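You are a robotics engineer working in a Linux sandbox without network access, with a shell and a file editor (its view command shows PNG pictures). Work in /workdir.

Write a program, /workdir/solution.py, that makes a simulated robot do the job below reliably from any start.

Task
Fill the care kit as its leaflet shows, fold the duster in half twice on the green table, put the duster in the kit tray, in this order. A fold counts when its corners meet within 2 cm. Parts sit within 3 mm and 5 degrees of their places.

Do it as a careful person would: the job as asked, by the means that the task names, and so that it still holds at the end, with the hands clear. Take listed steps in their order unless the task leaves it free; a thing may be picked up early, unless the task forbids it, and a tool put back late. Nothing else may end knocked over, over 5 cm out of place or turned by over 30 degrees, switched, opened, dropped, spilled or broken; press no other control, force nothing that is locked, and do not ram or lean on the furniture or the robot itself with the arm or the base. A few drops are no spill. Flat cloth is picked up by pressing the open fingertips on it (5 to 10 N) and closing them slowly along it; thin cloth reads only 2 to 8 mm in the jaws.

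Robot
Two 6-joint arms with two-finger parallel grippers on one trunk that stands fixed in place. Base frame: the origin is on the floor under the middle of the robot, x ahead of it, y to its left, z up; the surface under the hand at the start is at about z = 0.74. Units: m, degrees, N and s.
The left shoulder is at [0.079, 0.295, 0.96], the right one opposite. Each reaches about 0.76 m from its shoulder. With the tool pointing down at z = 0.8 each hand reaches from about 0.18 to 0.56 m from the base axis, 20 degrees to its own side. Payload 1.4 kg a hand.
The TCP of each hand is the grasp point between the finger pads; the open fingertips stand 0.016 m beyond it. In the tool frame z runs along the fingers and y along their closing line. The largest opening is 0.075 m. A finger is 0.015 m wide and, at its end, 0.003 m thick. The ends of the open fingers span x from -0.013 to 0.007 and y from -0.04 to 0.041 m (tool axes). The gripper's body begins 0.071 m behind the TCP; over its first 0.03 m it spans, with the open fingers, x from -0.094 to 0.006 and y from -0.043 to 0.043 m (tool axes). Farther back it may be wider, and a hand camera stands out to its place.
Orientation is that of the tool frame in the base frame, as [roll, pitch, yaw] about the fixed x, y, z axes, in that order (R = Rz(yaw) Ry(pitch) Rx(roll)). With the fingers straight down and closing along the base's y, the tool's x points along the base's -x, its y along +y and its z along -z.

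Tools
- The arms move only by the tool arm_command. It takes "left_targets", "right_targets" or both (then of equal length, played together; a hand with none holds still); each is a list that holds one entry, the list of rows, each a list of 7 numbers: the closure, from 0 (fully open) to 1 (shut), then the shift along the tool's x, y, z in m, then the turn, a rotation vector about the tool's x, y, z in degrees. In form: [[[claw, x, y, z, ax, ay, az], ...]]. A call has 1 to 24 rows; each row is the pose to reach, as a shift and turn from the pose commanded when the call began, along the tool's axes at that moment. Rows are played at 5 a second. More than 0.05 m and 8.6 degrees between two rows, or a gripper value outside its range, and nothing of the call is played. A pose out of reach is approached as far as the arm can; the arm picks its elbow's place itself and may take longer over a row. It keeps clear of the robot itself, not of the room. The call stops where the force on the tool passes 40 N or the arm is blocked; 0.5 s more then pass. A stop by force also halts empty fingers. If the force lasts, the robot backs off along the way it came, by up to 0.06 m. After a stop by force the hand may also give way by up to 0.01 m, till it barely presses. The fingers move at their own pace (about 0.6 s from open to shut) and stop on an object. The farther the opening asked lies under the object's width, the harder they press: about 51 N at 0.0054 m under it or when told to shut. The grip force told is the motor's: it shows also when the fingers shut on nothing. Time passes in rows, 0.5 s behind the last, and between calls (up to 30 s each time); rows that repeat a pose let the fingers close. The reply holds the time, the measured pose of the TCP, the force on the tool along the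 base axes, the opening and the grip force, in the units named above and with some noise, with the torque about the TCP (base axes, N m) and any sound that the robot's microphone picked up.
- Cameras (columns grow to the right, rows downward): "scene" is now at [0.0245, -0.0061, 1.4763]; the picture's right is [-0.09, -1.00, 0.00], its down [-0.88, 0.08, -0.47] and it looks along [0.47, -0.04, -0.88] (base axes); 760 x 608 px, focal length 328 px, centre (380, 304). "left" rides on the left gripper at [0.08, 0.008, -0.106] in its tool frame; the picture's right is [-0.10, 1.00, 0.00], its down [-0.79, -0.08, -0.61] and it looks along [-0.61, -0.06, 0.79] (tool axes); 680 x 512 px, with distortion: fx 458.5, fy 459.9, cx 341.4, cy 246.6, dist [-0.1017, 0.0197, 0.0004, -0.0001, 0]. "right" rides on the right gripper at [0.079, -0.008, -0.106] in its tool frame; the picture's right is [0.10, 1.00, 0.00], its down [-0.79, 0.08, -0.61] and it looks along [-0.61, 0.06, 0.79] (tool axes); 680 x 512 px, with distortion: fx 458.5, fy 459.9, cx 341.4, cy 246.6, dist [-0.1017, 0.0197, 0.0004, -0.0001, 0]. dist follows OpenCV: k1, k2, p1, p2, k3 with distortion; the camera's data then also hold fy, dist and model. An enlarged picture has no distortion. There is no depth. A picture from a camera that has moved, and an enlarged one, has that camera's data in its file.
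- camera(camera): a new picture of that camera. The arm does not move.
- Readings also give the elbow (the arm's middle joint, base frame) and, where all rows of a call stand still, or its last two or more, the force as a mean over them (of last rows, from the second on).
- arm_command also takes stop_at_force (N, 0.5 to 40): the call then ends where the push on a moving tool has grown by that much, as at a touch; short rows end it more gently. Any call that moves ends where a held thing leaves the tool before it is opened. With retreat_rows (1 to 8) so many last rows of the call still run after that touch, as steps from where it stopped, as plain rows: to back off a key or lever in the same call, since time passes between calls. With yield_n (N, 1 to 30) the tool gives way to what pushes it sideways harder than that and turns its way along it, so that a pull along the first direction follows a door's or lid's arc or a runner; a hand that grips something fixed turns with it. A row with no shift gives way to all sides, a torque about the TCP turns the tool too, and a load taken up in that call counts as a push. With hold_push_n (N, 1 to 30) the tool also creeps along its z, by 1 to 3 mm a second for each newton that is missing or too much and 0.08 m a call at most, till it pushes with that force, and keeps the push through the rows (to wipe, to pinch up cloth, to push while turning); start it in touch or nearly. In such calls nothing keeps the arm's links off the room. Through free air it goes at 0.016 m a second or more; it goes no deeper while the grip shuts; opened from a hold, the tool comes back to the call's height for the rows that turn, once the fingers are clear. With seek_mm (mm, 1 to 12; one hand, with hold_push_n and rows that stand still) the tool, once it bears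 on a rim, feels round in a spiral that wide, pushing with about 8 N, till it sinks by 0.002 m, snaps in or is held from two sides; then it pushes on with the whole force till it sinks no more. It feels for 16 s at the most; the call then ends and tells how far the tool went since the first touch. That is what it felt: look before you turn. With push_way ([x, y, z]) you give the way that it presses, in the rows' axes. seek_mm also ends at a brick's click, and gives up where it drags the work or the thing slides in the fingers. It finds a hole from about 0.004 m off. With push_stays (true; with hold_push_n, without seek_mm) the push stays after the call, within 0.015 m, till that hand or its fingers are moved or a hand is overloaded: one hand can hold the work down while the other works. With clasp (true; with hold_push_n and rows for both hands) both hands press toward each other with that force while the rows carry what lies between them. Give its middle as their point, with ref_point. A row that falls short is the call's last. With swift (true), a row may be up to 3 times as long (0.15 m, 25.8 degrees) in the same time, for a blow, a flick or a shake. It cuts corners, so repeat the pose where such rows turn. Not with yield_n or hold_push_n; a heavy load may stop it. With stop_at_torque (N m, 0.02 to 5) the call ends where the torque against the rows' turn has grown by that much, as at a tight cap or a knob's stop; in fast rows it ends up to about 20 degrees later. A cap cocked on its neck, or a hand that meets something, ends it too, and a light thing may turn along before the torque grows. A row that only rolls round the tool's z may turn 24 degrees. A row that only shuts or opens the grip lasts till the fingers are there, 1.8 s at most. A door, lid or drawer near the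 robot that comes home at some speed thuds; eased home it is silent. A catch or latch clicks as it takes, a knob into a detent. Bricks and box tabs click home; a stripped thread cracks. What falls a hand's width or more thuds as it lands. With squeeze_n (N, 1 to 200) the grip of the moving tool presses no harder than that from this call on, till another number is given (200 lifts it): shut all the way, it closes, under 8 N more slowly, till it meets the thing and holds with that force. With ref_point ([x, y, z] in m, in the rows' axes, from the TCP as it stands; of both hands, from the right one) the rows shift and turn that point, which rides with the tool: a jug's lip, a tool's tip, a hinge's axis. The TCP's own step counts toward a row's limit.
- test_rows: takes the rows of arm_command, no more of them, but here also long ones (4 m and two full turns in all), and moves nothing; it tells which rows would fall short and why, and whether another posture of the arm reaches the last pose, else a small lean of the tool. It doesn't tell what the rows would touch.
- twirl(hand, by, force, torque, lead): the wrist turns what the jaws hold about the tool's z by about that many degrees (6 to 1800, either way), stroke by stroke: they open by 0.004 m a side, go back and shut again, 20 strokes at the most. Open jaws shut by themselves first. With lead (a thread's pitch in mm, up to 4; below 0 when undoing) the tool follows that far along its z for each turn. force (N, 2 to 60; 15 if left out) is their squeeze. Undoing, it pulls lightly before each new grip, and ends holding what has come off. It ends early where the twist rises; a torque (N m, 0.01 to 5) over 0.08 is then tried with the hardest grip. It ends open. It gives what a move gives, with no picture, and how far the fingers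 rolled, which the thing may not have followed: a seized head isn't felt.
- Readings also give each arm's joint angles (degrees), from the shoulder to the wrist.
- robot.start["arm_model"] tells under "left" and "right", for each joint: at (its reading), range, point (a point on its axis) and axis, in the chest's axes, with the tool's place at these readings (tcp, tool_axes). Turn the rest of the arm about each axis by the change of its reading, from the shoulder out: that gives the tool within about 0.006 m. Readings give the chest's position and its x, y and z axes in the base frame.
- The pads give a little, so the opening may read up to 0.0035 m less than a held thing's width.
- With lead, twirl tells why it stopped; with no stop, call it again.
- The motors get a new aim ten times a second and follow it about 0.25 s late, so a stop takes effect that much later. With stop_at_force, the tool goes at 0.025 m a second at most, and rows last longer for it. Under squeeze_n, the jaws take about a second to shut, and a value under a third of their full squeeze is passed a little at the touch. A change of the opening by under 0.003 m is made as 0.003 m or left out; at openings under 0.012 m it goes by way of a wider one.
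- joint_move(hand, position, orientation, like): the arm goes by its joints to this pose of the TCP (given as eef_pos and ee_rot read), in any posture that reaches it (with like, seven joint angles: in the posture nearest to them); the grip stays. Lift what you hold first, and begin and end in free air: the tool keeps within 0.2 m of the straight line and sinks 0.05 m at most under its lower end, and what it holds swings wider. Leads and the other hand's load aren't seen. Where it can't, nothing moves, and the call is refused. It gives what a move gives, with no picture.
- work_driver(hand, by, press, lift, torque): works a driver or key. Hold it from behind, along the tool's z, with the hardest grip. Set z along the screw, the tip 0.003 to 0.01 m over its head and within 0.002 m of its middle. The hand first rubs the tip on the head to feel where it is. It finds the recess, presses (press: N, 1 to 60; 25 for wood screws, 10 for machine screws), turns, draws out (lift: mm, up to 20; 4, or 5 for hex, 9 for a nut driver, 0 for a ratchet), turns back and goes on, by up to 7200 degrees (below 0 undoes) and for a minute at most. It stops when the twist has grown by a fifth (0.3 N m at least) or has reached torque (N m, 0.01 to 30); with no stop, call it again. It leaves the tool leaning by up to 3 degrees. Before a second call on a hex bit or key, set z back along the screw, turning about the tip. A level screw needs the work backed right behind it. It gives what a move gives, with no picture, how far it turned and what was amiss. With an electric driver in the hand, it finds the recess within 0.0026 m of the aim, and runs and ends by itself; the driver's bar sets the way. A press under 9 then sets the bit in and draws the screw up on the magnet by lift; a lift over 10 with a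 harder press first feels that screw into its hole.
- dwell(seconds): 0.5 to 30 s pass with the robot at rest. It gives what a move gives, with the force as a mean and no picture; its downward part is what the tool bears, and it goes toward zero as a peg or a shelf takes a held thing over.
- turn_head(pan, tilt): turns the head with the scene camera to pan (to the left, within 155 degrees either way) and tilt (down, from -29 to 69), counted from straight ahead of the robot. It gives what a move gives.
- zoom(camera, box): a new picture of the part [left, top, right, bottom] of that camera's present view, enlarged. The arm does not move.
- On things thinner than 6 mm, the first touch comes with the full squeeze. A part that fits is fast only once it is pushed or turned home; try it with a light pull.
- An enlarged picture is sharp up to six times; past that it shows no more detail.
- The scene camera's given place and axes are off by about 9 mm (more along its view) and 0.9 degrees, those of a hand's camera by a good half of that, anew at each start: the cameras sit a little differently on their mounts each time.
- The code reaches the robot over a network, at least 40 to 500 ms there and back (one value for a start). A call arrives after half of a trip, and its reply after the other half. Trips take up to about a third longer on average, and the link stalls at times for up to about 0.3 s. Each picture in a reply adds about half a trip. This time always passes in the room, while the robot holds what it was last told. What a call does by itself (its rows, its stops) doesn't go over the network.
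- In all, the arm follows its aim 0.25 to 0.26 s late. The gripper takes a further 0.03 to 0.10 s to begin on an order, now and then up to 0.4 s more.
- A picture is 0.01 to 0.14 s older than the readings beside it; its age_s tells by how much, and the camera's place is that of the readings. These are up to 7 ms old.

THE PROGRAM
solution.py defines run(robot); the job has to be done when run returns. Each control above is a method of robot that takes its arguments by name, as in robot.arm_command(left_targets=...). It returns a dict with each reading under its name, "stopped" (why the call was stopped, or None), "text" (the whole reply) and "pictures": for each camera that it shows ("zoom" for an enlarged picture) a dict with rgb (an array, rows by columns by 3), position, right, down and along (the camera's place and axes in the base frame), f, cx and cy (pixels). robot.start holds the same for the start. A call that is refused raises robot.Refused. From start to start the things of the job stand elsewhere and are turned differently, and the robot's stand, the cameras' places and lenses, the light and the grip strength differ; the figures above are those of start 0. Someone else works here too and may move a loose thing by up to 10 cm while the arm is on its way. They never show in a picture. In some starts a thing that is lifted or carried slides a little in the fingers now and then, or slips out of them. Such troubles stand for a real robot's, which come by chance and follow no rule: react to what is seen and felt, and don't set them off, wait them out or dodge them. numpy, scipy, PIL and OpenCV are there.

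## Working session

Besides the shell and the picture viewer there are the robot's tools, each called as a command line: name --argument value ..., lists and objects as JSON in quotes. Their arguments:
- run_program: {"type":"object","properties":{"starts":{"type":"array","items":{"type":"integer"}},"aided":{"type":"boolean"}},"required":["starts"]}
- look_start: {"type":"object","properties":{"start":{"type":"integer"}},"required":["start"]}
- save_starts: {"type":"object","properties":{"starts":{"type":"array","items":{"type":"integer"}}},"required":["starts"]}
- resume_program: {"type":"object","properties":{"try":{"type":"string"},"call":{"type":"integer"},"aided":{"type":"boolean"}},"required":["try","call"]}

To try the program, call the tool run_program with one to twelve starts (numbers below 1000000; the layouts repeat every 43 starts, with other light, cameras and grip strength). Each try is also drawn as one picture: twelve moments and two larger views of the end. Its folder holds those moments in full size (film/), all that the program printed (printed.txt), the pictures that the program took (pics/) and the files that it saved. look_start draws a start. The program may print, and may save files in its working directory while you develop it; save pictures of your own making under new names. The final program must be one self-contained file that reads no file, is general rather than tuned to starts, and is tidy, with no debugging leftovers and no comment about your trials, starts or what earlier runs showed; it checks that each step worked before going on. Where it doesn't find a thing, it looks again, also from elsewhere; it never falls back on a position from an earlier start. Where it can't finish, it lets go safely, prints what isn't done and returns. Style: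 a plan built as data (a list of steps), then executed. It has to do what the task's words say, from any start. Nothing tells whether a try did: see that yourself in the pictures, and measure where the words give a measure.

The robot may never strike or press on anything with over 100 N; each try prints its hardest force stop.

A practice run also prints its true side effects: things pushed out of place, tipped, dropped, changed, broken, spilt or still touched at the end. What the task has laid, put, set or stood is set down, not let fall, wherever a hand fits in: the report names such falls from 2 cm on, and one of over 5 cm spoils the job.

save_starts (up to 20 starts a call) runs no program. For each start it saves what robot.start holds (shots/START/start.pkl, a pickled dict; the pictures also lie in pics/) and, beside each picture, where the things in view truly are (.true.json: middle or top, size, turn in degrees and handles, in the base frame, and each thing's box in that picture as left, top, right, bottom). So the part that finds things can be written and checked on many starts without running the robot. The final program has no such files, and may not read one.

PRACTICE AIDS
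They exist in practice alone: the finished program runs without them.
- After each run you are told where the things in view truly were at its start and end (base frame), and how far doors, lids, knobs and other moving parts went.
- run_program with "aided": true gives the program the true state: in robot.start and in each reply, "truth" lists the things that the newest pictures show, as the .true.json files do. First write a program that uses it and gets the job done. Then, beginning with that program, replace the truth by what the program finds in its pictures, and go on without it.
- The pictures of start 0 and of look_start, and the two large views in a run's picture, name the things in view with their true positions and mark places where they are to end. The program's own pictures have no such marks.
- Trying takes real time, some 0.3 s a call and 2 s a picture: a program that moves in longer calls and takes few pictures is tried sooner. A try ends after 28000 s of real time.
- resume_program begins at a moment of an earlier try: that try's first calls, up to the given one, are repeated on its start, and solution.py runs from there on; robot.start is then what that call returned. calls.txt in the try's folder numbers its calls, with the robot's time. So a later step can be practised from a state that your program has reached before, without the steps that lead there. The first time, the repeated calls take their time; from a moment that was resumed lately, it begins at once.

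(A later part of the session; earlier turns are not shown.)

```bash
cd /workdir && cat dev/yb.py dev/yd.py dev/ye.py dev/y1.py; cat v.sh; cat dev/pick.py
```

```text
CLAMP=np.array([-.003,0,.016])
def edge_axes(d,theta,cam):
    z=d*np.sin(np.radians(theta))-UP*np.cos(np.radians(theta)); x=np.cross(UP,d); x=x*np.sign(x@cam); return np.stack([x,np.cross(z,x),z],1)
def iron(c,m,n,u,half,lean=28,force=3,wo=.075,static=1.,rows=14):
    P=level(c,m,u,half,lean); c.grip(c.arms,0)
    c.move({a:[a.pose.raised_to(.775),p.shifted(UP*.035),p.shifted(UP*.011)] for a,p in P.items()},step=.012); c.settle({a:p.shifted(UP*.011) for a,p in P.items()},.002,1)
    ws=[0]*7+list(np.linspace(0,wo,rows+1)[1:])+[wo]*2
    c.play({a:[(a.reading.shifted(n*x/2*static),x) for x in ws] for a in c.arms},limp=True,hold_push_n=force,push_way=down(c,c.arms))
    print(' ironed',[mm(a.pose.outward(TIP)-p.outward(TIP)) for a,p in P.items()],c.stopped); peek(c,c.left,'ir',(100,40,580,400))
    c.move({a:[a.drawn_in(a.pose.shifted(UP*.04))] for a in c.arms},step=.01,limp=True)
def gather(c,poses,w,force,out=0.,u=Y,step={},inward=XX):
    arms=list(poses); c.grip(arms,w); tip=lambda a,x:np.arcsin(step.get(a,0)/max(x,.02)); ax=np.cross(inward,UP)
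    poses={a:p.turned_about(p.outward(TIP),turned(ax*tip(a,w))).shifted(UP*step.get(a,0)/2) for a,p in poses.items()}
    for a,p in poses.items(): c.travel(a,p.shifted(-p.axes[:,2]*.04),height=.84)
    low={a:p.shifted(UP*.007) for a,p in poses.items()}
    c.move({a:[p] for a,p in low.items()},step=.01); c.settle(low)
    n=min(14,int(w/.0032)); ws=[w]*8+list(np.linspace(w,0,n+1)[1:])+[0]*2
    c.play({a:[(a.reading.turned_about(a.reading.outward(TIP),turned(ax*(tip(a,x)-tip(a,w)))).shifted(u*a.side*out*min(1,i/8)),x) for i,x in enumerate(ws)] for a in arms},limp=True,hold_push_n=force,push_way=down(c,arms))
    print(' shut',[mm(a.pose.outward(TIP)-p.outward(TIP)) for a,p in poses.items()],[a.width for a in arms],c.stopped and c.stopped[:60]); return {a:a.pose.outward(TIP) for a in arms}
def pin(c,a,at,lean=32,force=3,far=False):
    c.grip([a],0); Q=next((q for q in (placing(TIP,at,attitude(-90*a.side+t*a.side,lean)) for t in range(0,60,10)) if a.reaches(q,.012)))
    if far: c.travel(a,Q.shifted(UP*.03),height=.84)
    c.move({a:[Q.shifted(UP*.03),Q.shifted(UP*.011)]},step=.012,limp=True); c.grip([a],0,7,hold_push_n=force,push_way=down(c,[a]),limp=True)
def lift(c,a,by): c.move({a:[a.drawn_in(a.pose.shifted(np.array(by)))]},step=.01,limp=True)
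def flip(c,C,a0=-.004,w=.041,force=12,ia=.013,ic=.022,lean=28,pull=0,tilt=-25,grip=.036,zl=.012,out=.008,side=.016,wo=.03,fwd=.008,st=.0005,back=.025,wide=.004,**I):
    R,Lf=c.right,c.left; Cl,O,n,u=near_end(c); d=a0+w/2; c.info=[]
    ats={R:Cl+n*(d-.002)+u*ic,Lf:O+n*(d-.003)-u*ia}; M=(ats[R]+ats[Lf])/2; half=norm(ats[R]-ats[Lf])/2; v=unit(ats[Lf]-ats[R])
    got=gather(c,level(c,M,v,half,lean),w,force,out,u,{Lf:st},n); half=norm(got[R]-got[Lf])/2+pull; peek(c,Lf,'jaws')
    D=cloth(c,'pinched',M+n*.1,.22); print(' gath',mm((D-C)@n),'half',mm(half),'corner-tip',mm((D[[0,3]]-got[Lf])@u)); M=at_height((got[R]+got[Lf])/2,TABLE_Z); assert .001<min(a.width for a in c.arms)<.01
    F=max(c.x0+.2,.46); B=np.array([F-.178,M[1],TABLE_Z+.17])
    follow(c,[facing(c,M+UP*.025,u,half,lean,5),facing(c,(M+B)/2+UP*.01,u,half,lean,15),facing(c,B,Y,half,lean,15)],step=.015)
    D=cloth(c,'dragged',B+[.18,0,-.17],.18); pairs('dragged',D)
    far=at_height(D[[1,2]].mean(0),TABLE_Z); n=unit(flat(far-B)-Y*(half+side)); u=np.cross(UP,n); E=far-u*(half+side)-n*grip; mid=E-n*.03; print(' F',mm(F),mm(far[:2]),'dir',round(bearing(n)))
    P=lambda x,z,t:facing(c,E+n*x+UP*z,u,half,lean,t)
    def st(tag): D=cloth(c,'_'+tag,mid,.14); pairs(tag,D); print('      far moved',mm(D[[1,2]].mean(0)-far)[:2],'z',mm(D[[0,3],2]-.74))
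    Q=P(0,zl,tilt); follow(c,[P(-.12,.135,5),P(-.075,.075,tilt*.7),P(-.04,.03,tilt),P(-.015,zl+.004,tilt),Q],step=.012); c.settle(Q,.002,1)
    st('laid'); c.grip(c.arms,wo,6,limp=True); c.move({a:[a.drawn_in(a.pose.shifted(UP*.035+n*fwd))] for a in c.arms},step=.008,limp=True); st('open')
    iron(c,E-n*back,n,u,half+wide,**I); print(' plan',c.info); clear(c,c.arms); st('END'); return cloth(c,'fold2',mid,.14)
def stow(c,C,theta=45,w=.05,reach=.028,gap=0.,extra=.015,frac=.5,tl=40,need=.12):
    R,Lf=c.right,c.left
    def edge():
        c.survey_duster(); K=duster_corners(c.rim); mid=at_height(K.mean(0),TABLE_Z); e=unit(flat(K[2]+K[3]-K[1]-K[0])); u=np.cross(UP,e)
        E=mid+e*(frac-.5)*.16; t0,t1=ends(c.rim,E,u); return mid,e,u,E+u*t0
    mid,e,u,E=edge(); more=c.table[1]-.148+need-E[1]
    if more>.005:
        pin(c,Lf,E+u*.125,30,far=True); n=int(more/.005)+1
        c.play({Lf:[(Lf.reading.shifted(Y*(more+.004)*min(1,k/n)),0) for k in range(1,n+3)]},limp=True,hold_push_n=3,push_way=down(c,[Lf])); lift(c,Lf,UP*.04); c.park(Lf)
        D=cloth(c,'slid',mid+Y*more,.14); pairs('slid',D); print('  by',mm(more),mm((D-C).mean(0))[:2]); C=D; mid,e,u,E=edge()
    pin(c,Lf,E+u*.115,35,far=True)
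    c.grip([R],w); th=np.radians(theta); A=edge_axes(u,theta,-XX)
    P=placing(CLAMP,at_height(E+u*(reach+w/2*np.cos(th)),TABLE_Z+gap+(w/2+.0035)*np.sin(th)),A); out=P.shifted(-u*(reach+.012))
    c.travel(R,out.shifted(UP*.035),height=.84); c.move({R:[out.shifted(UP*.003)]},step=.02); c.settle({R:out},tries=2)
    c.move({R:[P,P]},step=.006); print(' in',mm(R.pose.at-P.at),c.stopped and c.stopped[:40],round(room(R,out)*1e3),'wall',mm(E[1]-c.table[1]+.148)); peek(c,R,'s1',(130,60,550,376))
    G=placing(CLAMP,at_height(E+u*(reach+.002),TABLE_Z+.006),A); c.play({R:[(R.aim(P.toward(G,k)),w*(1-k)) for k in np.linspace(0,1,9)[1:]]+[(R.aim(G),0)]*2},limp=True)
    lift(c,Lf,UP*.04+Y*.02); c.park(Lf)
    D=cloth(c,'scooped',mid,.14); print(' w',R.width,'moved',mm((D-C).mean(0))[:2]); pairs('scooped',D); peek(c,R,'s2',(130,60,550,376))
    tray=np.array([c.table[0]-.146,c.table[1]-.266,.745]); here=G.outward(CLAMP); L=.16-reach; end=tray+[(frac-.5)*.16,-.078+reach,.008]; H=.766+L+.025
    def pose(p,t):
        Q=[placing(CLAMP,p,turned(Y*np.radians(-l))@edge_axes(Y,k,-XX)) for _,k,l in sorted((k-t+2*l,k,l) for k in range(int(t),61,4) for l in range(0,31,5))]
        return next((q for q in Q if R.reaches(q,.012)),Q[0])
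    top=at_height(end+Y*(L+extra),H)
    W=[pose(at_height(here+Y*.012,.785),40),pose(at_height(here+Y*.035,.84),25),pose(at_height(here+Y*.04,H),10),pose(top,10)]
    V=[pose(at_height(top,.745+L+.004),10),pose(at_height(end+Y*(L*.5+.012),.745+L*.5),25),pose(end+Y*.015+UP*.006,tl-2),pose(end,tl)]
    print(' room',[(round(room(R,p)*1e3),round(np.degrees(np.arcsin(p.axes[1,2]))),round(np.degrees(np.arcsin(p.axes[0,2])))) for p in W+V]); c.move({R:W},step=.012,limp=True); c.call('dwell',seconds=.5); D=cloth(c,'hang',tray+Y*.08+UP*.1,.18); print('  air',mm(D-D.mean(0)))
    c.move({R:V},step=.008,limp=True); pairs('put',cloth(c,'put',tray,.16))
    cl=R.pose.axes[:,1]*np.sign(R.pose.axes[2,1]); P=R.pose.shifted(cl*.03*.35)
    c.play({R:[(R.aim(R.pose.toward(P,k)),.03*k) for k in(.33,.66,1,1)]},limp=True)
    c.move({R:[P.shifted(-Y*d+UP*e) for d,e in((.018,.003),(.036,.016),(.045,.05))]},step=.006,limp=True)
    c.park(R); C=cloth(c,'final',tray,.16); pairs('TRAY',C); print(' at',mm(C.mean(0)-tray))
def floor(c,P,m=.004):
    x,y=(P[:,:2]-[c.table[0]-.105,c.table[1]-.266]).T; z=np.full(len(P),.74)
    inside=(abs(x)<.158+m)&(abs(y)<.118+m); z[inside]=.766
    z[(abs(x+.041)<.111-m)&(abs(y)<.112-m)]=.745; z[(x>.078)&inside]=.825; z[P[:,0]<.165+m]=.84; return z
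def clearance(c,a,p,w):
    F=p.outward(np.vstack([finger_points(w,s) for s in(-1,1)])); B=p.outward(np.vstack([CAM,BODY,WR]))
    return min((F[:,2]-floor(c,F)).min()+.008,(B[:,2]-floor(c,B,.012)).min()-.004,a.leeway(p)-.01)
def hand(a,at,u,lean,tilt): return placing(TIP,at,turned(-u*np.radians(tilt))@attitude(bearing(-u*a.side),lean))
def pair(c,m,u,half,leans,tilt,w=0.,quiet=False,lower=0.):
    """Poses as near as possible to these leans and tilt. lower: the place is that of the lower finger, jaws this far open."""
    P={}; info=[]; n=np.cross(u,UP)
    for a,lean in zip(c.arms,leans):
        best=None
        for _,l,t in sorted((abs(t-tilt)+1.5*(l-lean),l,t) for l in range(lean,lean+21,5) for t in range(0,61,5)):
            p=hand(a,m+u*half*a.side,u,l,t).shifted((n*np.cos(np.radians(t))+UP*np.sin(np.radians(t)))*(lower/2+.0035*(lower>0))); r=clearance(c,a,p,max(w,lower))
            if best is None or r>best[0]: best=r,l,t,p
            if r>0: break
        P[a]=best[3]; info+=[best[1],best[2]]+([round(best[0]*1e3)] if best[0]<0 else [])
    if not quiet: c.info.append(tuple(info))
    c.fits=len(info)==4; return P
def state(c,tag,at,w=.15):
    D=cloth(c,'_'+tag,at,w); E=D-D[1]; print(' ',tag,'SPREAD',spread(D),'vs B1: T2',mm(E[2])[:2],'T3',mm(E[3]),'B0',mm(E[0])); return D
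def flip(c,C,a0=-.004,w=.041,force=12,ia=.013,ic=.022,lean=28,pull=0,tilt=-25,grip=.036,zl=.012,out=.008,side=.016,wo=.03,fwd=.008,st=.0005):
    R,Lf=c.right,c.left; Cl,O,n,u=near_end(c); d=a0+w/2; c.info=[]
    ats={R:Cl+n*(d-.002)+u*ic,Lf:O+n*(d-.003)-u*ia}; M=(ats[R]+ats[Lf])/2; half=norm(ats[R]-ats[Lf])/2; v=unit(ats[Lf]-ats[R])
    got=gather(c,level(c,M,v,half,lean),w,force,out,u,{Lf:st},n); half=norm(got[R]-got[Lf])/2+pull; peek(c,Lf,'jaws')
    D=cloth(c,'_pinched',M+n*.1,.22); print(' gath',mm((D-C)@n),'half',mm(half)); M=at_height((got[R]+got[Lf])/2,TABLE_Z); assert .001<min(a.width for a in c.arms)<.01
    F=max(c.x0+.215,.48); B=np.array([F-.178,M[1],TABLE_Z+.17])
    follow(c,[facing(c,M+UP*.025,u,half,lean,5),facing(c,(M+B)/2+UP*.01,u,half,lean,15),facing(c,B,Y,half,lean,15)],step=.015)
    D=cloth(c,'_dragged',B+[.18,0,-.17],.18)
    far=at_height(D[[1,2]].mean(0),TABLE_Z); n=unit(flat(far-B)-Y*(half+side)); u=np.cross(UP,n); E=far-u*(half+side)-n*grip; mid=E-n*.03
    P=lambda x,z,t:facing(c,E+n*x+UP*z,u,half,lean,t)
    Q=P(0,zl,tilt); follow(c,[P(-.12,.135,5),P(-.075,.075,tilt*.7),P(-.04,.03,tilt),P(-.015,zl+.004,tilt),Q],step=.012); c.settle(Q,.002,1)
    state(c,'flipped',mid); c.grip(c.arms,wo,6,limp=True); c.move({a:[a.drawn_in(a.pose.shifted(UP*.035+n*fwd))] for a in c.arms},step=.008,limp=True)
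    clear(c,c.arms); return state(c,'rough',mid)
def shut_on(c,arms,Q,G,w):
    c.play({a:[(a.aim(Q[a].toward(G[a],k)),w*(1-k)) for k in np.linspace(0,1,8)[1:]]+[(a.aim(G[a]),0)]*2 for a in arms},limp=True)
def scoop(c,C,reach=.028,w=.05,tilt=50,pinned=True,leans=(30,22),ir=.026,il=.022,gap=.0015):
    R,Lf=c.right,c.left; c.survey_duster(); K=duster_corners(c.rim); u=unit(flat(K[0]-K[1])); n=np.cross(u,UP); M=at_height(K.mean(0),TABLE_Z); c.info=[]
    t0,t1=ends(c.rim,M-n*.045,u,.015); a,b=t0+ir,t1-il; half=(b-a)/2; M=M+u*(a+b)/2
    e=[ends(c.rim,M+u*half*s,n,.012)[0] for s in(1,-1)]; E=M+n*np.mean(e); print(' crease',mm(e),'half',mm(half),'far-crease',mm((C[1]-E)@n),'dir',round(bearing(n)))
    Q=pair(c,E+n*reach+UP*gap,u,half,leans,tilt,lower=w); G=pair(c,E+n*(reach+.002)+UP*.005,u,half,leans,c.info[-1][1]); O={a:p.shifted(-n*(reach+.014)) for a,p in Q.items()}
    def enter(arms):
        c.grip(arms,w,limp=True)
        for a in arms: c.travel(a,O[a].shifted(UP*.04),height=.84)
        c.move({a:[O[a].shifted(UP*.003)] for a in arms},step=.02,limp=True); c.settle({a:O[a] for a in arms},tries=2)
        c.move({a:[Q[a],Q[a]] for a in arms},step=.006,limp=True); print(' in',[mm(a.pose.at-Q[a].at) for a in arms],c.stopped and c.stopped[:50])
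        for a in arms: peek(c,a,'in'+a.name[0],(130,60,550,376))
        shut_on(c,arms,Q,G,w)
    if pinned:
        pin(c,Lf,E+n*.105+u*.01,30,far=True); enter([R]); lift(c,Lf,UP*.04+Y*.03); D=state(c,'half',M); print('   moved',mm((D-C)[1])[:2]); enter([Lf])
    else: enter(c.arms)
    D=state(c,'held',M); print('   moved',mm((D-C)[1])[:2],[a.width for a in c.arms],c.info); peek(c,Lf,'heldl',(130,60,550,376))
    return E+n*reach,u,half,leans
def hang_lay(c,M,u,half,leans,end,v,drag=.03,H=.152,tilt=45,tag='a',over=0.,shake=0):
    c.info=[]; n=np.cross(u,UP); k=np.cross(v,UP); top=at_height(end+k*(H-.02+drag),end[2]-.008+H); half+=.002
    P=lambda m,u,t:pair(c,m,u,half,leans,t)
    W=[P(at_height(M+n*.01,.775),u,40),P(at_height(M+n*.05,.83),u,25),P(at_height(M+n*.09,.74+H+over),u,10)]+[P(top+UP*over,v,10)]*(over>0)+[P(top,v,10)]; follow(c,W,step=.015)
    if shake:
        for _ in range(2): c.play({a:[(a.aim(p.shifted(k*d)),0) for d in(.03,-.03,.03,-.03,0,0,0,0)] for a,p in W[-1].items()},limp=True,swift=True)
    D=cloth(c,'_hang'+tag,top-UP*.08,.2); print('  hang z',mm(D[:,2]-top[2]),'x',mm((D-top)@k)); peek(c,c.left,'hang'+tag,(130,60,550,376))
    follow(c,[P((top+end+k*.02)/2-UP*drag*.2,v,tilt*.6),P(end+k*.02+UP*.006,v,tilt-5),P(end,v,tilt)],step=.012); print('  plan',c.info); state(c,'laid'+tag,end+k*.06)
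    Q={a:a.pose for a in c.arms}; w=.036; O={a:p.shifted(p.axes[:,1]*np.sign(p.axes[2,1])*w*.42) for a,p in Q.items()}
    c.play({a:[(a.aim(Q[a].toward(O[a],s)),w*s) for s in(.25,.5,.75,1,1)] for a in Q},limp=True); state(c,'open'+tag,end+k*.06); return Q,O,w
def to_tray(c,M,u,half,leans,H=.152,drag=.015):
    centre=np.array([c.table[0]-.146,c.table[1]-.266,.745])
    for dy,rho in sorted(((dy,rho) for dy in np.arange(.01,.12,.01) for rho in(0,12)),key=lambda o:o[0]+o[1]*.001):
        v=dirv(90+rho); k=np.cross(v,UP); z=.008 if dy<.035 else .03; end=centre+[-.012,dy,z]-k*.05; top=at_height(end+k*(H-.02+drag),.745+H+.028)
        if all((pair(c,m,v,half,leans,t,quiet=True),c.fits)[1] for m,t in((top,10),(top-UP*.028,10),(end,45))): break
    print(' tray dy',mm(dy),'rho',rho)
    Q,O,w=hang_lay(c,M,u,half,leans,end,v,drag,H-(z-.008),tag='t',over=.028)
    c.move({a:[a.drawn_in(p.shifted(-p.axes[:,2]*d+UP*e)) for d,e in((.02,0),(.045,0),(.06,.03))] for a,p in O.items()},step=.008,limp=True)
    clear(c,c.arms); D=state(c,'TRAY',centre,.17); print('  at',mm(D[1]-centre))
RW=.04
def low_point(A,w=RW): return np.array([-.004,-np.sign(A[2,1])*(w/2+.0035),.016])
def rod(a,at,u,theta,tau=0):
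    A=edge_axes(about_z(a.side*tau)@(-u*a.side),theta,-XX); return placing(low_point(A),at,A)
def rods(c,m,u,half,theta,quiet=False,least=None):
    P={}; info=[]
    for a in c.arms:
        best=None
        for _,t,tau in sorted((abs(t-theta)+.7*abs(tau),t,tau) for t in range(least or min(theta,40),theta+11,5) for tau in range(-20,61,5)):
            p=rod(a,m+u*half*a.side,u,t,tau); r=clearance(c,a,p,RW)
            if best is None or r>best[0]: best=r,t,tau,p
            if r>0: break
        P[a]=best[3]; info+=[best[1],best[2]]+([round(best[0]*1e3)] if best[0]<0 else [])
    if not quiet: c.info.append(tuple(info))
    c.fits=len(info)==4; return P
def arch(c,P,w0,w1,force):
    arms=list(P); c.grip(arms,w0)
    for a,p in P.items(): c.travel(a,p.shifted(-p.axes[:,2]*.04),height=.84)
    low={a:p.shifted(UP*.008) for a,p in P.items()}
    c.move({a:[p] for a,p in low.items()},step=.01); c.settle(low)
    ws=[w0]*7+np.repeat(np.linspace(w0,w1,9)[1:],2).tolist()+[w1]
    c.play({a:[(a.reading,x) for x in ws] for a in arms},limp=True,hold_push_n=force,push_way=down(c,arms))
    print(' arch',[mm(a.pose.outward(TIP)-p.outward(TIP)) for a,p in P.items()],c.stopped and c.stopped[:60])
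def insert(c,arms,Q,u,by,tag):
    O={a:Q[a].shifted(u*a.side*by) for a in arms}
    c.move({a:[O[a].shifted(UP*.035),O[a].shifted(UP*.003)] for a in arms},step=.02,limp=True); c.settle(O,tries=2)
    for a in arms: peek(c,a,tag+'m'+a.name[0],(130,60,550,376))
    c.move({a:[Q[a],Q[a]] for a in arms},step=.006,limp=True); print(' in',[mm(a.pose.at-Q[a].at) for a in arms],c.stopped and c.stopped[:50])
    for a in arms: peek(c,a,tag+'i'+a.name[0],(130,60,550,376))
def drape(c,M,u,half,end,v,theta,tag,drag=.03,over=0.,H=.178,low=50):
    c.info=[]; k=np.cross(v,UP); floor_z=.745 if over else .74; top=at_height(end+k*(.16+drag),floor_z+H); P=lambda m,u,t,**o:rods(c,m,u,half,t,**o); n=np.cross(u,UP)*(tag=='t')
    W=[P(at_height(M,.76),u,min(theta,55)),P(at_height(M+n*.015,.785),u,theta),P(at_height(M+n*.06,.85),u,theta),P(at_height(M+n*.1,.74+H+over),u,theta)]+[P(top+UP*over,v,theta,least=55)]*(over>0)+[P(top,v,theta,least=55)]
    follow(c,W[:2],step=.008); follow(c,W[2:],step=.015); c.call('dwell',seconds=.5)
    D=cloth(c,'_hang'+tag,top-UP*.08,.2); print('  hang z',mm(D[:,2]-top[2]),'x',mm((D-top)@k),'y',mm((D-top)@v)); peek(c,c.left,'hangl'+tag,(130,60,550,376))
    Q=P(end,v,low); follow(c,[P((top+end+k*.02)/2-UP*drag*.2,v,theta,least=55),P(end+k*.03+UP*.02,v,(theta+low)//10*5),Q],step=.012); print('  plan',c.info); state(c,'laid'+tag,end+k*.06); peek(c,c.left,'laidl'+tag,(130,60,550,376))
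    c.move({a:[a.drawn_in(p.shifted(-unit(flat(p.axes[:,2]))*d+UP*e)) for d,e in((.02,.004),(.042,.014),(.05,.05))] for a,p in Q.items()},step=.006,limp=True); return Q
def fold2(c,C,both=True,shift=.008,depth=.025,theta=75,stroke=.028,force=9,z=.008,**L):
    R,Lf=c.right,c.left; c.info=[]; c.survey_duster()
    n=unit(flat(C[1]+C[2]-C[0]-C[3])); u=np.cross(UP,n); M=at_height(C.mean(0)-u*.08,TABLE_Z)+n*shift; t0,t1=ends(c.rim,M,u,.035); M=M+u*(t0+t1)/2; half=(t1-t0)/2
    P=level(c,M,u,half-.018,26); Q=rods(c,M+UP*.0015,u,half-depth,45); print(' plan',c.info)
    arch(c,P if both else {Lf:P[Lf]},.075,.075-stroke,force); D=cloth(c,'_arched',M,.2); print(' gath B0 B1 T2 T3',mm(abs((D-C)@n)),'sideways',mm((D-C)@u))
    if not both:
        c.grip([R],RW); c.travel(R,Q[R].shifted(UP*.04-u*.04),height=.84); insert(c,[R],Q,u,depth+.014,'a')
    arms=c.arms if both else [Lf]
    c.move({a:[a.pose.shifted(UP*.012),a.pose.shifted(UP*.05+u*a.side*.03)] for a in arms},step=.008,limp=True); c.grip(arms,RW)
    insert(c,arms,Q,u,depth+.014,'a'); D=cloth(c,'_in',M,.2); print(' gath',mm(abs((D-C)@n)),'sideways',mm((D-C)@u))
    end=np.array([max(.36,c.x0+.07),M[1],TABLE_Z+z]); half-=depth
    Q=drape(c,M,u,half,end,Y,theta,'a',**L); clear(c,c.arms); state(c,'END',end+XX*.06)
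    c.survey_duster(); t0,t1=ends(c.rim,end+XX*.01,Y,.012); e=ends(c.rim,end+XX*.06,XX,.04)[0]+.06; print('  edges',mm([t0,t1,e]))
    M=end+Y*(t0+t1)/2; M[2]=.746; half=(t1-t0)/2-depth; c.info=[]; Q=rods(c,M,Y,half,45)
    for a in c.arms: c.travel(a,Q[a].shifted(UP*.045+Y*a.side*.04),height=.84)
    insert(c,c.arms,Q,Y,depth+.014,'t'); state(c,'again',end+XX*.06)
    centre=np.array([c.table[0]-.146,c.table[1]-.266,.745]); drag=.01
    for dy in np.arange(.01,.12,.01):
        z=.010 if dy<.025 else .028; end=centre+[-.07,dy,z]; top=at_height(end+XX*(.16+drag),.745+.178)
        if all((rods(c,m,Y,half,t,True,l),c.fits)[1] for m,t,l in((top,theta,55),(top+UP*.02,theta,55),(end,50,None))): break
    print(' tray dy',mm(dy)); drape(c,M,Y,half,end,Y,theta,'t',drag,.02); clear(c,c.arms); D=state(c,'TRAY',centre,.17); print('  at',mm(D[1]-centre))
def experiment(robot):
    c,s=ready(robot); fold1(c); C=spin(c,gy=.015)
    J={0:{},10:dict(both=False),14:dict(shift=.016),28:dict(depth=.035),29:dict(both=False,shift=0,theta=85),8:dict(theta=60,stroke=.034)}[s]; print('VAR',J)
    fold2(c,C,**J)
#!/bin/sh
# v.sh run from-pattern drop-pattern
for d in /workdir/runs/$1_start*; do echo "== ${d##*start}"; sed -n "/$2/,\$p" $d/log.txt | grep -v "^real\|^DUMP${3:+\\|$3}" | cut -c1-200; grep -h "out of reach\|stopped in" $d/replies.txt | grep -v "left the tool" | cut -c1-130 | head -3; done; date
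import sys,re,os
# pick.py RUN "starts" tags...  -> montage of the head zooms logged with these tags (+N: Nth picture after)
run,starts=sys.argv[1],sys.argv[2].split(); out=[]
for s in starts:
    d=f'/workdir/runs/{run}_start{s}'; idx=dict(l.split()[:2] for l in open(d+'/tags.txt')) if os.path.exists(d+'/tags.txt') else {}
    P=sorted(f for f in os.listdir(d+'/pics') if f.endswith('.png'))
    for t in sys.argv[4:]:
        m=re.match(r'(.*?)([+-]\d+)?$',t); n=idx.get(m[1])
        if n is None: out.append(f'{d}/pics/000_scene.png'); continue
        k=int(n)+2; out.append(f'{d}/pics/'+P[min(len(P)-1,k+int(m[2] or 0))])
os.system(f'python3 /workdir/dev/mont.py {len(sys.argv)-4} {sys.argv[3]} '+' '.join(out))
```

View /workdir/start0/pics/000_scene.png

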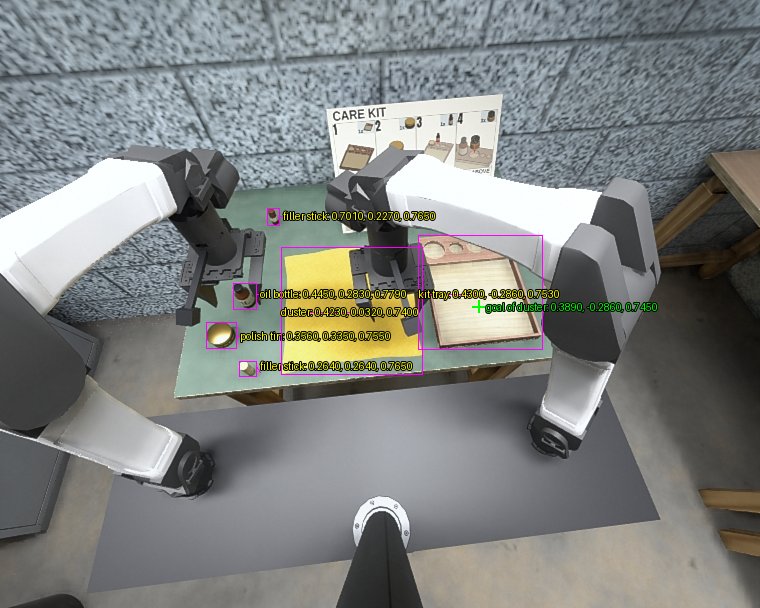

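```bash
cd /workdir && ls runs | sed 's/_start.*//' | uniq | tr '\n' ' '; echo; grep -h "^fold1\|^turned" runs/04[345]_*/log.txt | sed 's/.*top/top/' | sort | uniq -c | head -20; for r in 024 025; do for d in runs/${r}_start*; do echo "== $d"; (cat $d/log.txt 2>/dev/null || cat $d/printed.txt) | sed -n '/turned/,$p' | cut -c1-190 | head -12; done; done | head -120
```

```text
002 005 006 007 008 009 010 011 012 013 014 015 016 017 018 019 020 021 022 023 024 025 026 027 028 029 030 031 032 033 034 035 036 037 038 039 040 041 042 043 044 045 
      2 top 0.756 open 0.51
     11 top 0.756 open 0.52
     14 top 0.756 open 0.53
      3 top 0.757 open 0.51
      2 top 0.757 open 0.52
      1 top 0.757 open 0.53
      1 top 0.758 open 0.52
      1 top 0.759 open 0.51
      1 top 0.761 open 0.51
== runs/024_start0
turned [[248, 83, 1], [571, 66, 1], [582, 65, 2], [259, 78, 2]] top 0.761 open 0.51
GAPS [-11.1, 4.8] [-11.0, 0.8] angle -3 len 323.7
strip [-85.8, 71.6, 334.5, 307.7] skew 0
 truth mid off [-5.9, 5.2]
 plan [(0, 46), (0, 76), (0, 51), (12, 33), (15.0, 118), (30, 42), (30, 36)]
 pressed [[0.2, -0.1, 2.0], [0.1, 2.2, 0.0]] shut [[4.2, -2.7, 2.9], [3.9, 3.3, 0.5]] w [0.0025, 0.0025]
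pinched [[279, 80, 1], [550, 65, 1], [550, 66, 2], [298, 82, 2]] top 0.774 open 0.41
 gath [[31.1, 21.0], [38.9, 32.0]]
f2 up [[529, 55, 22], [553, 67, 50], [568, 66, 50], [530, 55, 41]] top 0.941 open 0.1
 up [0.0025, 0.0025] None 49.0
f2 laid [[488, 52, 1], [472, 68, 1], [475, 67, 1], [470, 54, 1]] top 0.781 open 0.24
 laid 23.3
== runs/024_start20
turned [[255, 86, 1], [574, 66, 1], [580, 67, 2], [258, 83, 2]] top 0.756 open 0.52
GAPS [-3.0, 3.0] [-6.0, -1.0] angle -3 len 319.5
strip [-85.4, 71.5, 325.0, 319.6] skew -1
 truth mid off [-3.8, 0.7]
 plan [(0, 46), (0, 76), (0, 61), (12, 43), (15.0, 118), (30, 42), (30, 36)]
 pressed [[0.7, 0.0, 1.1], [-0.7, 2.5, 1.5]] shut [[3.1, -1.2, 2.0], [3.3, 3.6, -1.1]] w [0.0023, 0.0025]
pinched [[274, 78, 1], [551, 67, 1], [553, 66, 1], [296, 83, 2]] top 0.773 open 0.42
 gath [[19.1, 23.0], [38.0, 27.0]]
f2 up [[523, 59, 9], [526, 63, 43], [549, 65, 47], [518, 74, 44]] top 0.944 open 0.07
 up [0.0023, 0.0025] None 46.4
f2 laid [[509, 57, 1], [475, 62, 2], [474, 63, 3], [470, 73, 1]] top 0.774 open 0.27
 laid 42.2
== runs/024_start26
turned [[260, 84, 1], [582, 66, 1], [587, 64, 1], [265, 81, 2]] top 0.756 open 0.51
GAPS [-5.0, 2.9] [-5.0, 1.9] angle -3 len 322.8
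strip [-87.6, 68.5, 328.5, 308.3] skew -3
 truth mid off [-3.3, 1.8]
 plan [(0, 46), (0, 76), (0, 44), (12, 39), (15.0, 116), (30, 42), (30, 36)]
 pressed [[-0.4, 0.0, -0.9], [0.8, 0.9, -0.6]] shut [[3.7, -1.2, -0.6], [5.0, 5.8, 0.1]] w [0.003, 0.0024]
pinched [[291, 81, 1], [555, 71, 1], [557, 70, 1], [302, 80, 2]] top 0.774 open 0.4
 gath [[31.2, 27.3], [37.1, 30.4]]
f2 up [[515, 58, 20], [530, 62, 39], [540, 62, 39], [513, 65, 39]] top 0.94 open 0.07
 up [0.003, 0.0024] None 31.7
f2 laid [[494, 63, 1], [477, 69, 3], [479, 68, 3], [466, 68, 1]] top 0.777 open 0.24
 laid 28.6
== runs/024_start28
turned [[263, 87, 1], [583, 62, 1], [589, 63, 2], [267, 84, 2]] top 0.756 open 0.51
GAPS [-4.0, 3.0] [-6.0, -1.0] angle -4 len 321.0
strip [-88.0, 69.1, 327.5, 317.6] skew -2
 truth mid off [-3.5, 1.5]
 plan [(0, 46), (0, 76), (0, 56), (12, 41), (15.0, 121), (30, 42), (30, 36)]
 pressed [[0.6, -1.6, 0.9], [-0.3, -0.3, -1.0]] shut [[4.4, -5.7, 1.9], [2.1, 1.9, -0.1]] w [0.0024, 0.0024]
pinched [[285, 75, 1], [561, 60, 1], [563, 60, 2], [307, 81, 2]] top 0.776 open 0.42
 gath [[22.4, 21.9], [40.1, 25.9]]
f2 up [[505, 47, 12], [543, 62, 41], [545, 64, 42], [511, 59, 41]] top 0.943 open 0.11
 up [0.0024, 0.0024] None 52.8
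f2 laid [[474, 49, 1], [481, 60, 1], [482, 62, 1], [458, 49, 1]] top 0.779 open 0.24
 laid 27.3
== runs/024_start30
turned [[246, 83, 1], [565, 70, 1], [569, 71, 2], [248, 78, 2]] top 0.757 open 0.52
GAPS [-2.0, 5.0] [-4.0, -1.0] angle -2 len 319.4
strip [-85.8, 71.9, 324.2, 319.1] skew 1
 truth mid off [-3.7, -0.7]
 plan [(0, 46), (0, 76), (0, 50), (12, 34), (15.0, 120), (30, 42), (30, 36)]
 pressed [[-0.5, 0.3, 3.9], [-0.8, 2.0, 1.9]] shut [[-0.2, -0.0, 4.1], [0.5, 2.2, 0.7]] w [0.0024, 0.0022]
pinched [[269, 79, 1], [550, 64, 1], [541, 69, 2], [285, 82, 2]] top 0.771 open 0.43
 gath [[23.0, 15.0], [37.0, 28.0]]
f2 up [[513, 74, 26], [546, 56, 28], [546, 66, 47], [512, 76, 43]] top 0.941 open 0.09
 up [0.0024, 0.0022] None 42.2
f2 laid [[462, 74, 1], [493, 54, 1], [476, 64, 3], [443, 78, 1]] top 0.774 open 0.25
 laid 55.9
== runs/024_start8
turned [[252, 85, 1], [573, 65, 1], [576, 67, 2], [255, 81, 2]] top 0.756 open 0.52
GAPS [-3.0, 4.0] [-3.0, -2.0] angle -3 len 321.5
strip [-85.2, 71.2, 324.2, 320.1] skew 0
 truth mid off [-2.6, 0.4]
 plan [(0, 46), (0, 76), (0, 46), (12, 28), (15.0, 122), (30, 42), (30, 36)]
 pressed [[0.4, -0.5, 1.4], [-2.7, -0.9, -0.8]] shut [[4.3, -2.3, 1.9], [0.3, 2.2, -0.2]] w [0.0108, 0.0024]
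pinched [[282, 83, 1], [547, 64, 1], [548, 66, 2], [291, 82, 2]] top 0.77 open 0.41
 gath [[30.0, 26.0], [36.0, 28.0]]
f2 up [[509, 66, 16], [539, 68, 42], [543, 61, 38], [492, 76, 43]] top 0.937 open 0.12
 up [0.0033, 0.0024] None 53.1
f2 laid [[466, 61, 1], [470, 66, 2], [478, 60, 2], [394, 67, 1]] top 0.777 open 0.23
 laid 84.3
== runs/025_start0
turned [[253, 82, 1], [573, 66, 1], [578, 67, 2], [256, 78, 2]] top 0.756 open 0.51
GAPS [-3.1, 3.9] [-5.0, -1.1] angle -2 len 320.7
strip [-86.0, 71.9, 325.6, 313.8] skew 0
 truth mid off [-3.0, 1.0]
 plan [(0, 46), (0, 76), (0, 51), (12, 34), (15.0, 118), (30, 38), (30, 32)]
ridge [[276, 84, 1], [557, 70, 1], [562, 71, 2], [282, 80, 2]] top 0.765 open 0.44
 pressed [[1.1, -0.7, 1.2], [-0.9, -0.0, -1.6]] ridge [[4.1, -5.3, 1.2], [2.2, 4.0, -1.8]] [0.0245, 0.025] shut [[5.3, -4.6, 3.9], [1.8, 4.5, 2.1]] w [0.0032, 0.0022]
pinched [[268, 63, 1], [550, 75, 1], [552, 75, 2], [280, 63, 2]] top 0.766 open 0.43
 gath [[15.4, 23.2], [24.3, 26.2]]
f2 up [[527, 33, 11], [544, 76, 47], [550, 88, 57], [523, 39, 33]] top 0.939 open 0.1
 up [0.0032, 0.0022] None [11. 47. 57. 33.]
f2 laid [[504, 33, 1], [473, 75, 1], [471, 84, 2], [471, 42, 1]] top 0.767 open 0.28
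== runs/025_start20
turned [[254, 86, 1], [574, 66, 1], [578, 67, 2], [257, 82, 2]] top 0.756 open 0.53
GAPS [-3.0, 4.0] [-4.0, -1.0] angle -3 len 320.5
strip [-85.3, 71.1, 325.0, 318.9] skew 0
 truth mid off [-2.5, 1.0]
 plan [(0, 28), (0, 58), (0, 70), (12, 52), (15.0, 111), (30, 22), (30, 16)]
ridge [[277, 94, 1], [561, 73, 1], [561, 74, 2], [283, 90, 2]] top 0.76 open 0.45
 pressed [[0.2, -0.1, 1.5], [1.5, 4.4, -0.9]] ridge [[3.3, -1.8, 1.5], [4.1, 5.9, -1.1]] [0.0197, 0.0197] shut [[2.6, 0.6, 3.1], [3.4, 4.2, 0.6]] w [0.0021, 0.0017]
pinched [[272, 92, 1], [562, 80, 1], [545, 96, 1], [282, 90, 2]] top 0.763 open 0.47
 gath [[18.0, 12.0], [25.0, 32.9]]
f2 up [[425, -22, 1], [570, -46, 1], [542, 73, 59], [511, 56, 35]] top 0.933 open 0.17
 up [0.0021, 0.0017] None [ 1.  1. 59. 35.]
f2 laid [[406, -18, 1], [551, -113, 2], [462, 82, 3], [466, 50, 1]] top 0.782 open 0.32
== runs/025_start26
turned [[262, 85, 1], [582, 65, 1], [587, 66, 2], [265, 80, 2]] top 0.756 open 0.52
GAPS [-3.1, 5.0] [-5.0, -1.1] angle -3 len 320.9
strip [-85.6, 71.2, 326.1, 317.2] skew -1
 truth mid off [-3.0, 1.1]
 plan [(0, 28), (0, 58), (0, 59), (12, 48), (15.0, 111), (30, 22), (30, 16)]
ridge [[288, 91, 1], [564, 75, 1], [568, 76, 2], [294, 87, 2]] top 0.77 open 0.45
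 pressed [[2.3, -5.2, -1.8], [0.2, 2.4, -0.7]] ridge [[5.0, -9.5, -2.0], [3.8, 6.4, -0.8]] [0.0248, 0.0258] shut [[5.5, -8.3, 0.6], [1.7, 5.2, 1.4]] w [0.0028, 0.0022]
pinched [[292, 88, 1], [556, 77, 1], [545, 78, 4], [321, 89, 2]] top 0.774 open 0.4
 gath [[29.9, 26.3], [55.8, 42.3]]
f2 up [[509, 39, 18], [539, 64, 54], [543, 63, 61], [466, 34, 76]] top 0.94 open 0.1
 up [0.0028, 0.0022] None [18. 54. 61. 76.]
f2 laid [[479, 51, 1], [463, 71, 1], [465, 65, 3], [378, 62, 1]] top 0.77 open 0.23
== runs/025_start28
turned [[262, 87, 1], [583, 63, 1], [587, 64, 2], [265, 80, 2]] top 0.756 open 0.52
GAPS [-3.0, 7.0] [-4.0, -1.0] angle -3 len 321.8
```

```bash
cd /workdir && for r in 026 027 028 030; do for d in runs/${r}_start*; do echo "== $d"; (cat $d/log.txt 2>/dev/null || cat $d/printed.txt) | grep -i "VAR\|JOB\|gath\|f2 up\| up \|laid\|SPREAD\|fold2" | cut -c1-150 | head -7; done; done | head -90
```

```text
== runs/026_start0
f1 up [[528, 196, 23], [531, -125, 29], [533, -133, 31], [539, 189, 29]] top 0.929 open 0.12
f1 laid [[485, 197, 1], [482, -125, 1], [481, -131, 2], [482, 191, 2]] top 0.761 open 0.52
 laid [2.9, 6.1] [0.9, 6.0]
 gath [[10.6, 11.4], [12.5, 23.3]]
f2 up [[568, 71, 1], [433, 87, 1], [476, -56, 59], [524, -21, 52]] top 0.936 open 0.17
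 up [0.0018, 0.0018] None [ 1.  1. 59. 52.]
f2 laid [[537, 97, 1], [421, 87, 1], [436, -69, 1], [490, -9, 1]] top 0.769 open 0.34
== runs/026_start20
f1 up [[514, 179, 25], [512, -143, 27], [521, -149, 29], [524, 173, 31]] top 0.927 open 0.07
f1 laid [[485, 178, 1], [482, -145, 1], [482, -152, 2], [482, 172, 2]] top 0.761 open 0.52
 laid [3.0, 6.0] [0.0, 7.0]
 gath [[10.9, 11.4], [12.4, 17.7]]
f2 up [[525, -52, 26], [482, -77, 46], [474, -83, 52], [525, -49, 48]] top 0.938 open 0.11
 up [0.0017, 0.0019] None [26. 46. 52. 48.]
f2 laid [[509, -33, 4], [478, -60, 1], [468, -77, 1], [493, -33, 4]] top 0.78 open 0.26
== runs/026_start26
f1 up [[530, 165, 26], [525, -158, 27], [527, -164, 28], [534, 158, 32]] top 0.926 open 0.1
f1 laid [[490, 166, 1], [494, -157, 1], [494, -162, 2], [486, 161, 2]] top 0.759 open 0.53
 laid [3.9, 5.0] [-0.1, 5.0]
 gath [[13.5, 13.2], [15.1, 21.2]]
f2 up [[515, -79, 49], [477, -67, 39], [475, -87, 51], [520, -76, 74]] top 0.941 open 0.12
 up [0.0016, 0.0018] None [49. 39. 51. 74.]
f2 laid [[483, -67, 1], [474, -63, 2], [443, -95, 1], [497, -46, 17]] top 0.774 open 0.24
== runs/026_start28
f1 up [[532, 186, 26], [533, -136, 27], [544, -144, 29], [541, 179, 32]] top 0.927 open 0.11
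f1 laid [[486, 185, 1], [488, -138, 1], [489, -144, 2], [482, 179, 2]] top 0.761 open 0.51
 laid [4.0, 6.0] [-1.0, 6.0]
 gath [[6.2, 12.7], [17.9, 19.7]]
f2 up [[563, 65, 1], [447, 100, 1], [462, -50, 52], [567, -67, 63]] top 0.94 open 0.19
 up [0.0017, 0.0017] None [ 1.  1. 52. 63.]
f2 laid [[552, 119, 1], [454, 100, 1], [421, -66, 1], [461, -76, 1]] top 0.774 open 0.35
== runs/026_start30
f1 up [[503, 249, 42], [519, -74, 26], [528, -87, 30], [502, 234, 32]] top 0.926 open 0.1
f1 laid [[449, 252, 1], [477, -71, 1], [476, -86, 1], [474, 236, 1]] top 0.762 open 0.51
 laid [-25.1, 15.8] [0.9, 15.0]
 gath [[0.3, 0.6], [14.4, 11.6]]
f2 up [[516, 145, 1], [414, 73, 1], [466, -22, 59], [565, 13, 60]] top 0.941 open 0.19
 up [0.0015, 0.0015] None [ 1.  1. 59. 60.]
f2 laid [[508, 146, 1], [406, 75, 1], [376, -14, 1], [472, 16, 1]] top 0.785 open 0.29
== runs/026_start8
f1 up [[530, 180, 25], [515, -143, 28], [522, -150, 29], [530, 172, 31]] top 0.928 open 0.1
f1 laid [[482, 181, 1], [484, -143, 1], [484, -148, 2], [479, 175, 2]] top 0.759 open 0.52
 laid [3.0, 6.0] [0.0, 5.0]
 gath [[13.5, 13.4], [14.8, 21.4]]
f2 up [[544, -51, 42], [477, -50, 41], [470, -69, 54], [541, -45, 53]] top 0.937 open 0.11
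 up [0.0018, 0.0018] None [42. 41. 54. 53.]
f2 laid [[499, -34, 1], [474, -49, 1], [440, -76, 1], [494, -20, 2]] top 0.773 open 0.25
== runs/027_start0
VAR 0.005 0.02 36
f1 up [[500, 201, 26], [486, -120, 21], [501, -126, 24], [501, 195, 32]] top 0.924 open 0.09
f1 laid [[454, 197, 1], [449, -126, 1], [451, -128, 1], [450, 191, 2]] top 0.766 open 0.51
 laid [3.9, 6.1] [-2.0, 2.0]
== runs/027_start20
VAR 0.009 0.09 36
f1 up [[567, 178, 25], [556, -141, 28], [572, -146, 30], [577, 168, 30]] top 0.928 open 0.09
f1 laid [[450, 180, 1], [450, -143, 1], [450, -146, 2], [448, 170, 2]] top 0.764 open 0.5
 laid [1.0, 10.0] [0.0, 3.0]
== runs/027_start26
VAR 0.005 0.06 20
f1 up [[531, 165, 25], [535, -158, 27], [544, -163, 29], [538, 159, 32]] top 0.927 open 0.07
f1 laid [[453, 166, 1], [459, -157, 1], [459, -162, 2], [451, 159, 2]] top 0.765 open 0.51
 laid [1.9, 7.0] [-0.1, 5.0]
== runs/027_start28
VAR 0 0.06 36
f1 up [[553, 184, 25], [535, -136, 27], [551, -144, 29], [554, 177, 32]] top 0.927 open 0.11
f1 laid [[456, 183, 1], [457, -141, 1], [458, -146, 2], [453, 177, 2]] top 0.761 open 0.51
 laid [3.0, 6.0] [-1.0, 5.0]
== runs/027_start30
VAR 0.009 0.06 36
f1 up [[532, 239, 25], [519, -83, 26], [540, -86, 28], [536, 230, 31]] top 0.926 open 0.09
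f1 laid [[448, 238, 1], [447, -86, 1], [447, -87, 2], [446, 229, 2]] top 0.764 open 0.5
 laid [1.9, 9.0] [-0.0, 1.0]
== runs/027_start8
VAR 0.005 0.06 36
f1 up [[533, 181, 25], [522, -141, 24], [537, -146, 27], [533, 173, 32]] top 0.925 open 0.07
f1 laid [[448, 181, 1], [446, -143, 1], [448, -145, 2], [445, 173, 2]] top 0.761 open 0.5
 laid [3.0, 8.0] [-2.0, 2.0]
== runs/028_start8
JOB {'state': '027_start8/spun.pkl', 'f': 'fold4'}
 gath [[7.6, 11.9], [8.4, 15.1]]
f2 up [[520, 52, 1], [377, 40, 1], [425, -73, 48], [475, -62, 47]] top 0.927 open 0.16
f2 laid [[509, 117, 1], [380, 87, 1], [416, -78, 1], [447, -64, 1]] top 0.776 open 0.33
 laid SPREAD 215.6 [[71.0, 101.1], [-58.1, 71.8], [-22.0, -93.4], [9.1, -79.5]]
fold2 [[511, 118, 1], [381, 87, 1], [416, -78, 1], [447, -65, 1]] top 0.776 open 0.33
SPREAD 217.4 [[72.3, 102.1], [-57.9, 71.8], [-22.7, -93.4], [8.3, -80.5]]
== runs/030_start0
f1 up [[539, 199, 24], [528, -122, 26], [542, -129, 29], [545, 193, 31]] top 0.927 open 0.1
f1 laid [[471, 196, 1], [464, -127, 1], [465, -131, 2], [468, 189, 2]] top 0.762 open 0.52
 laid [2.9, 7.0] [-1.1, 4.0]
```

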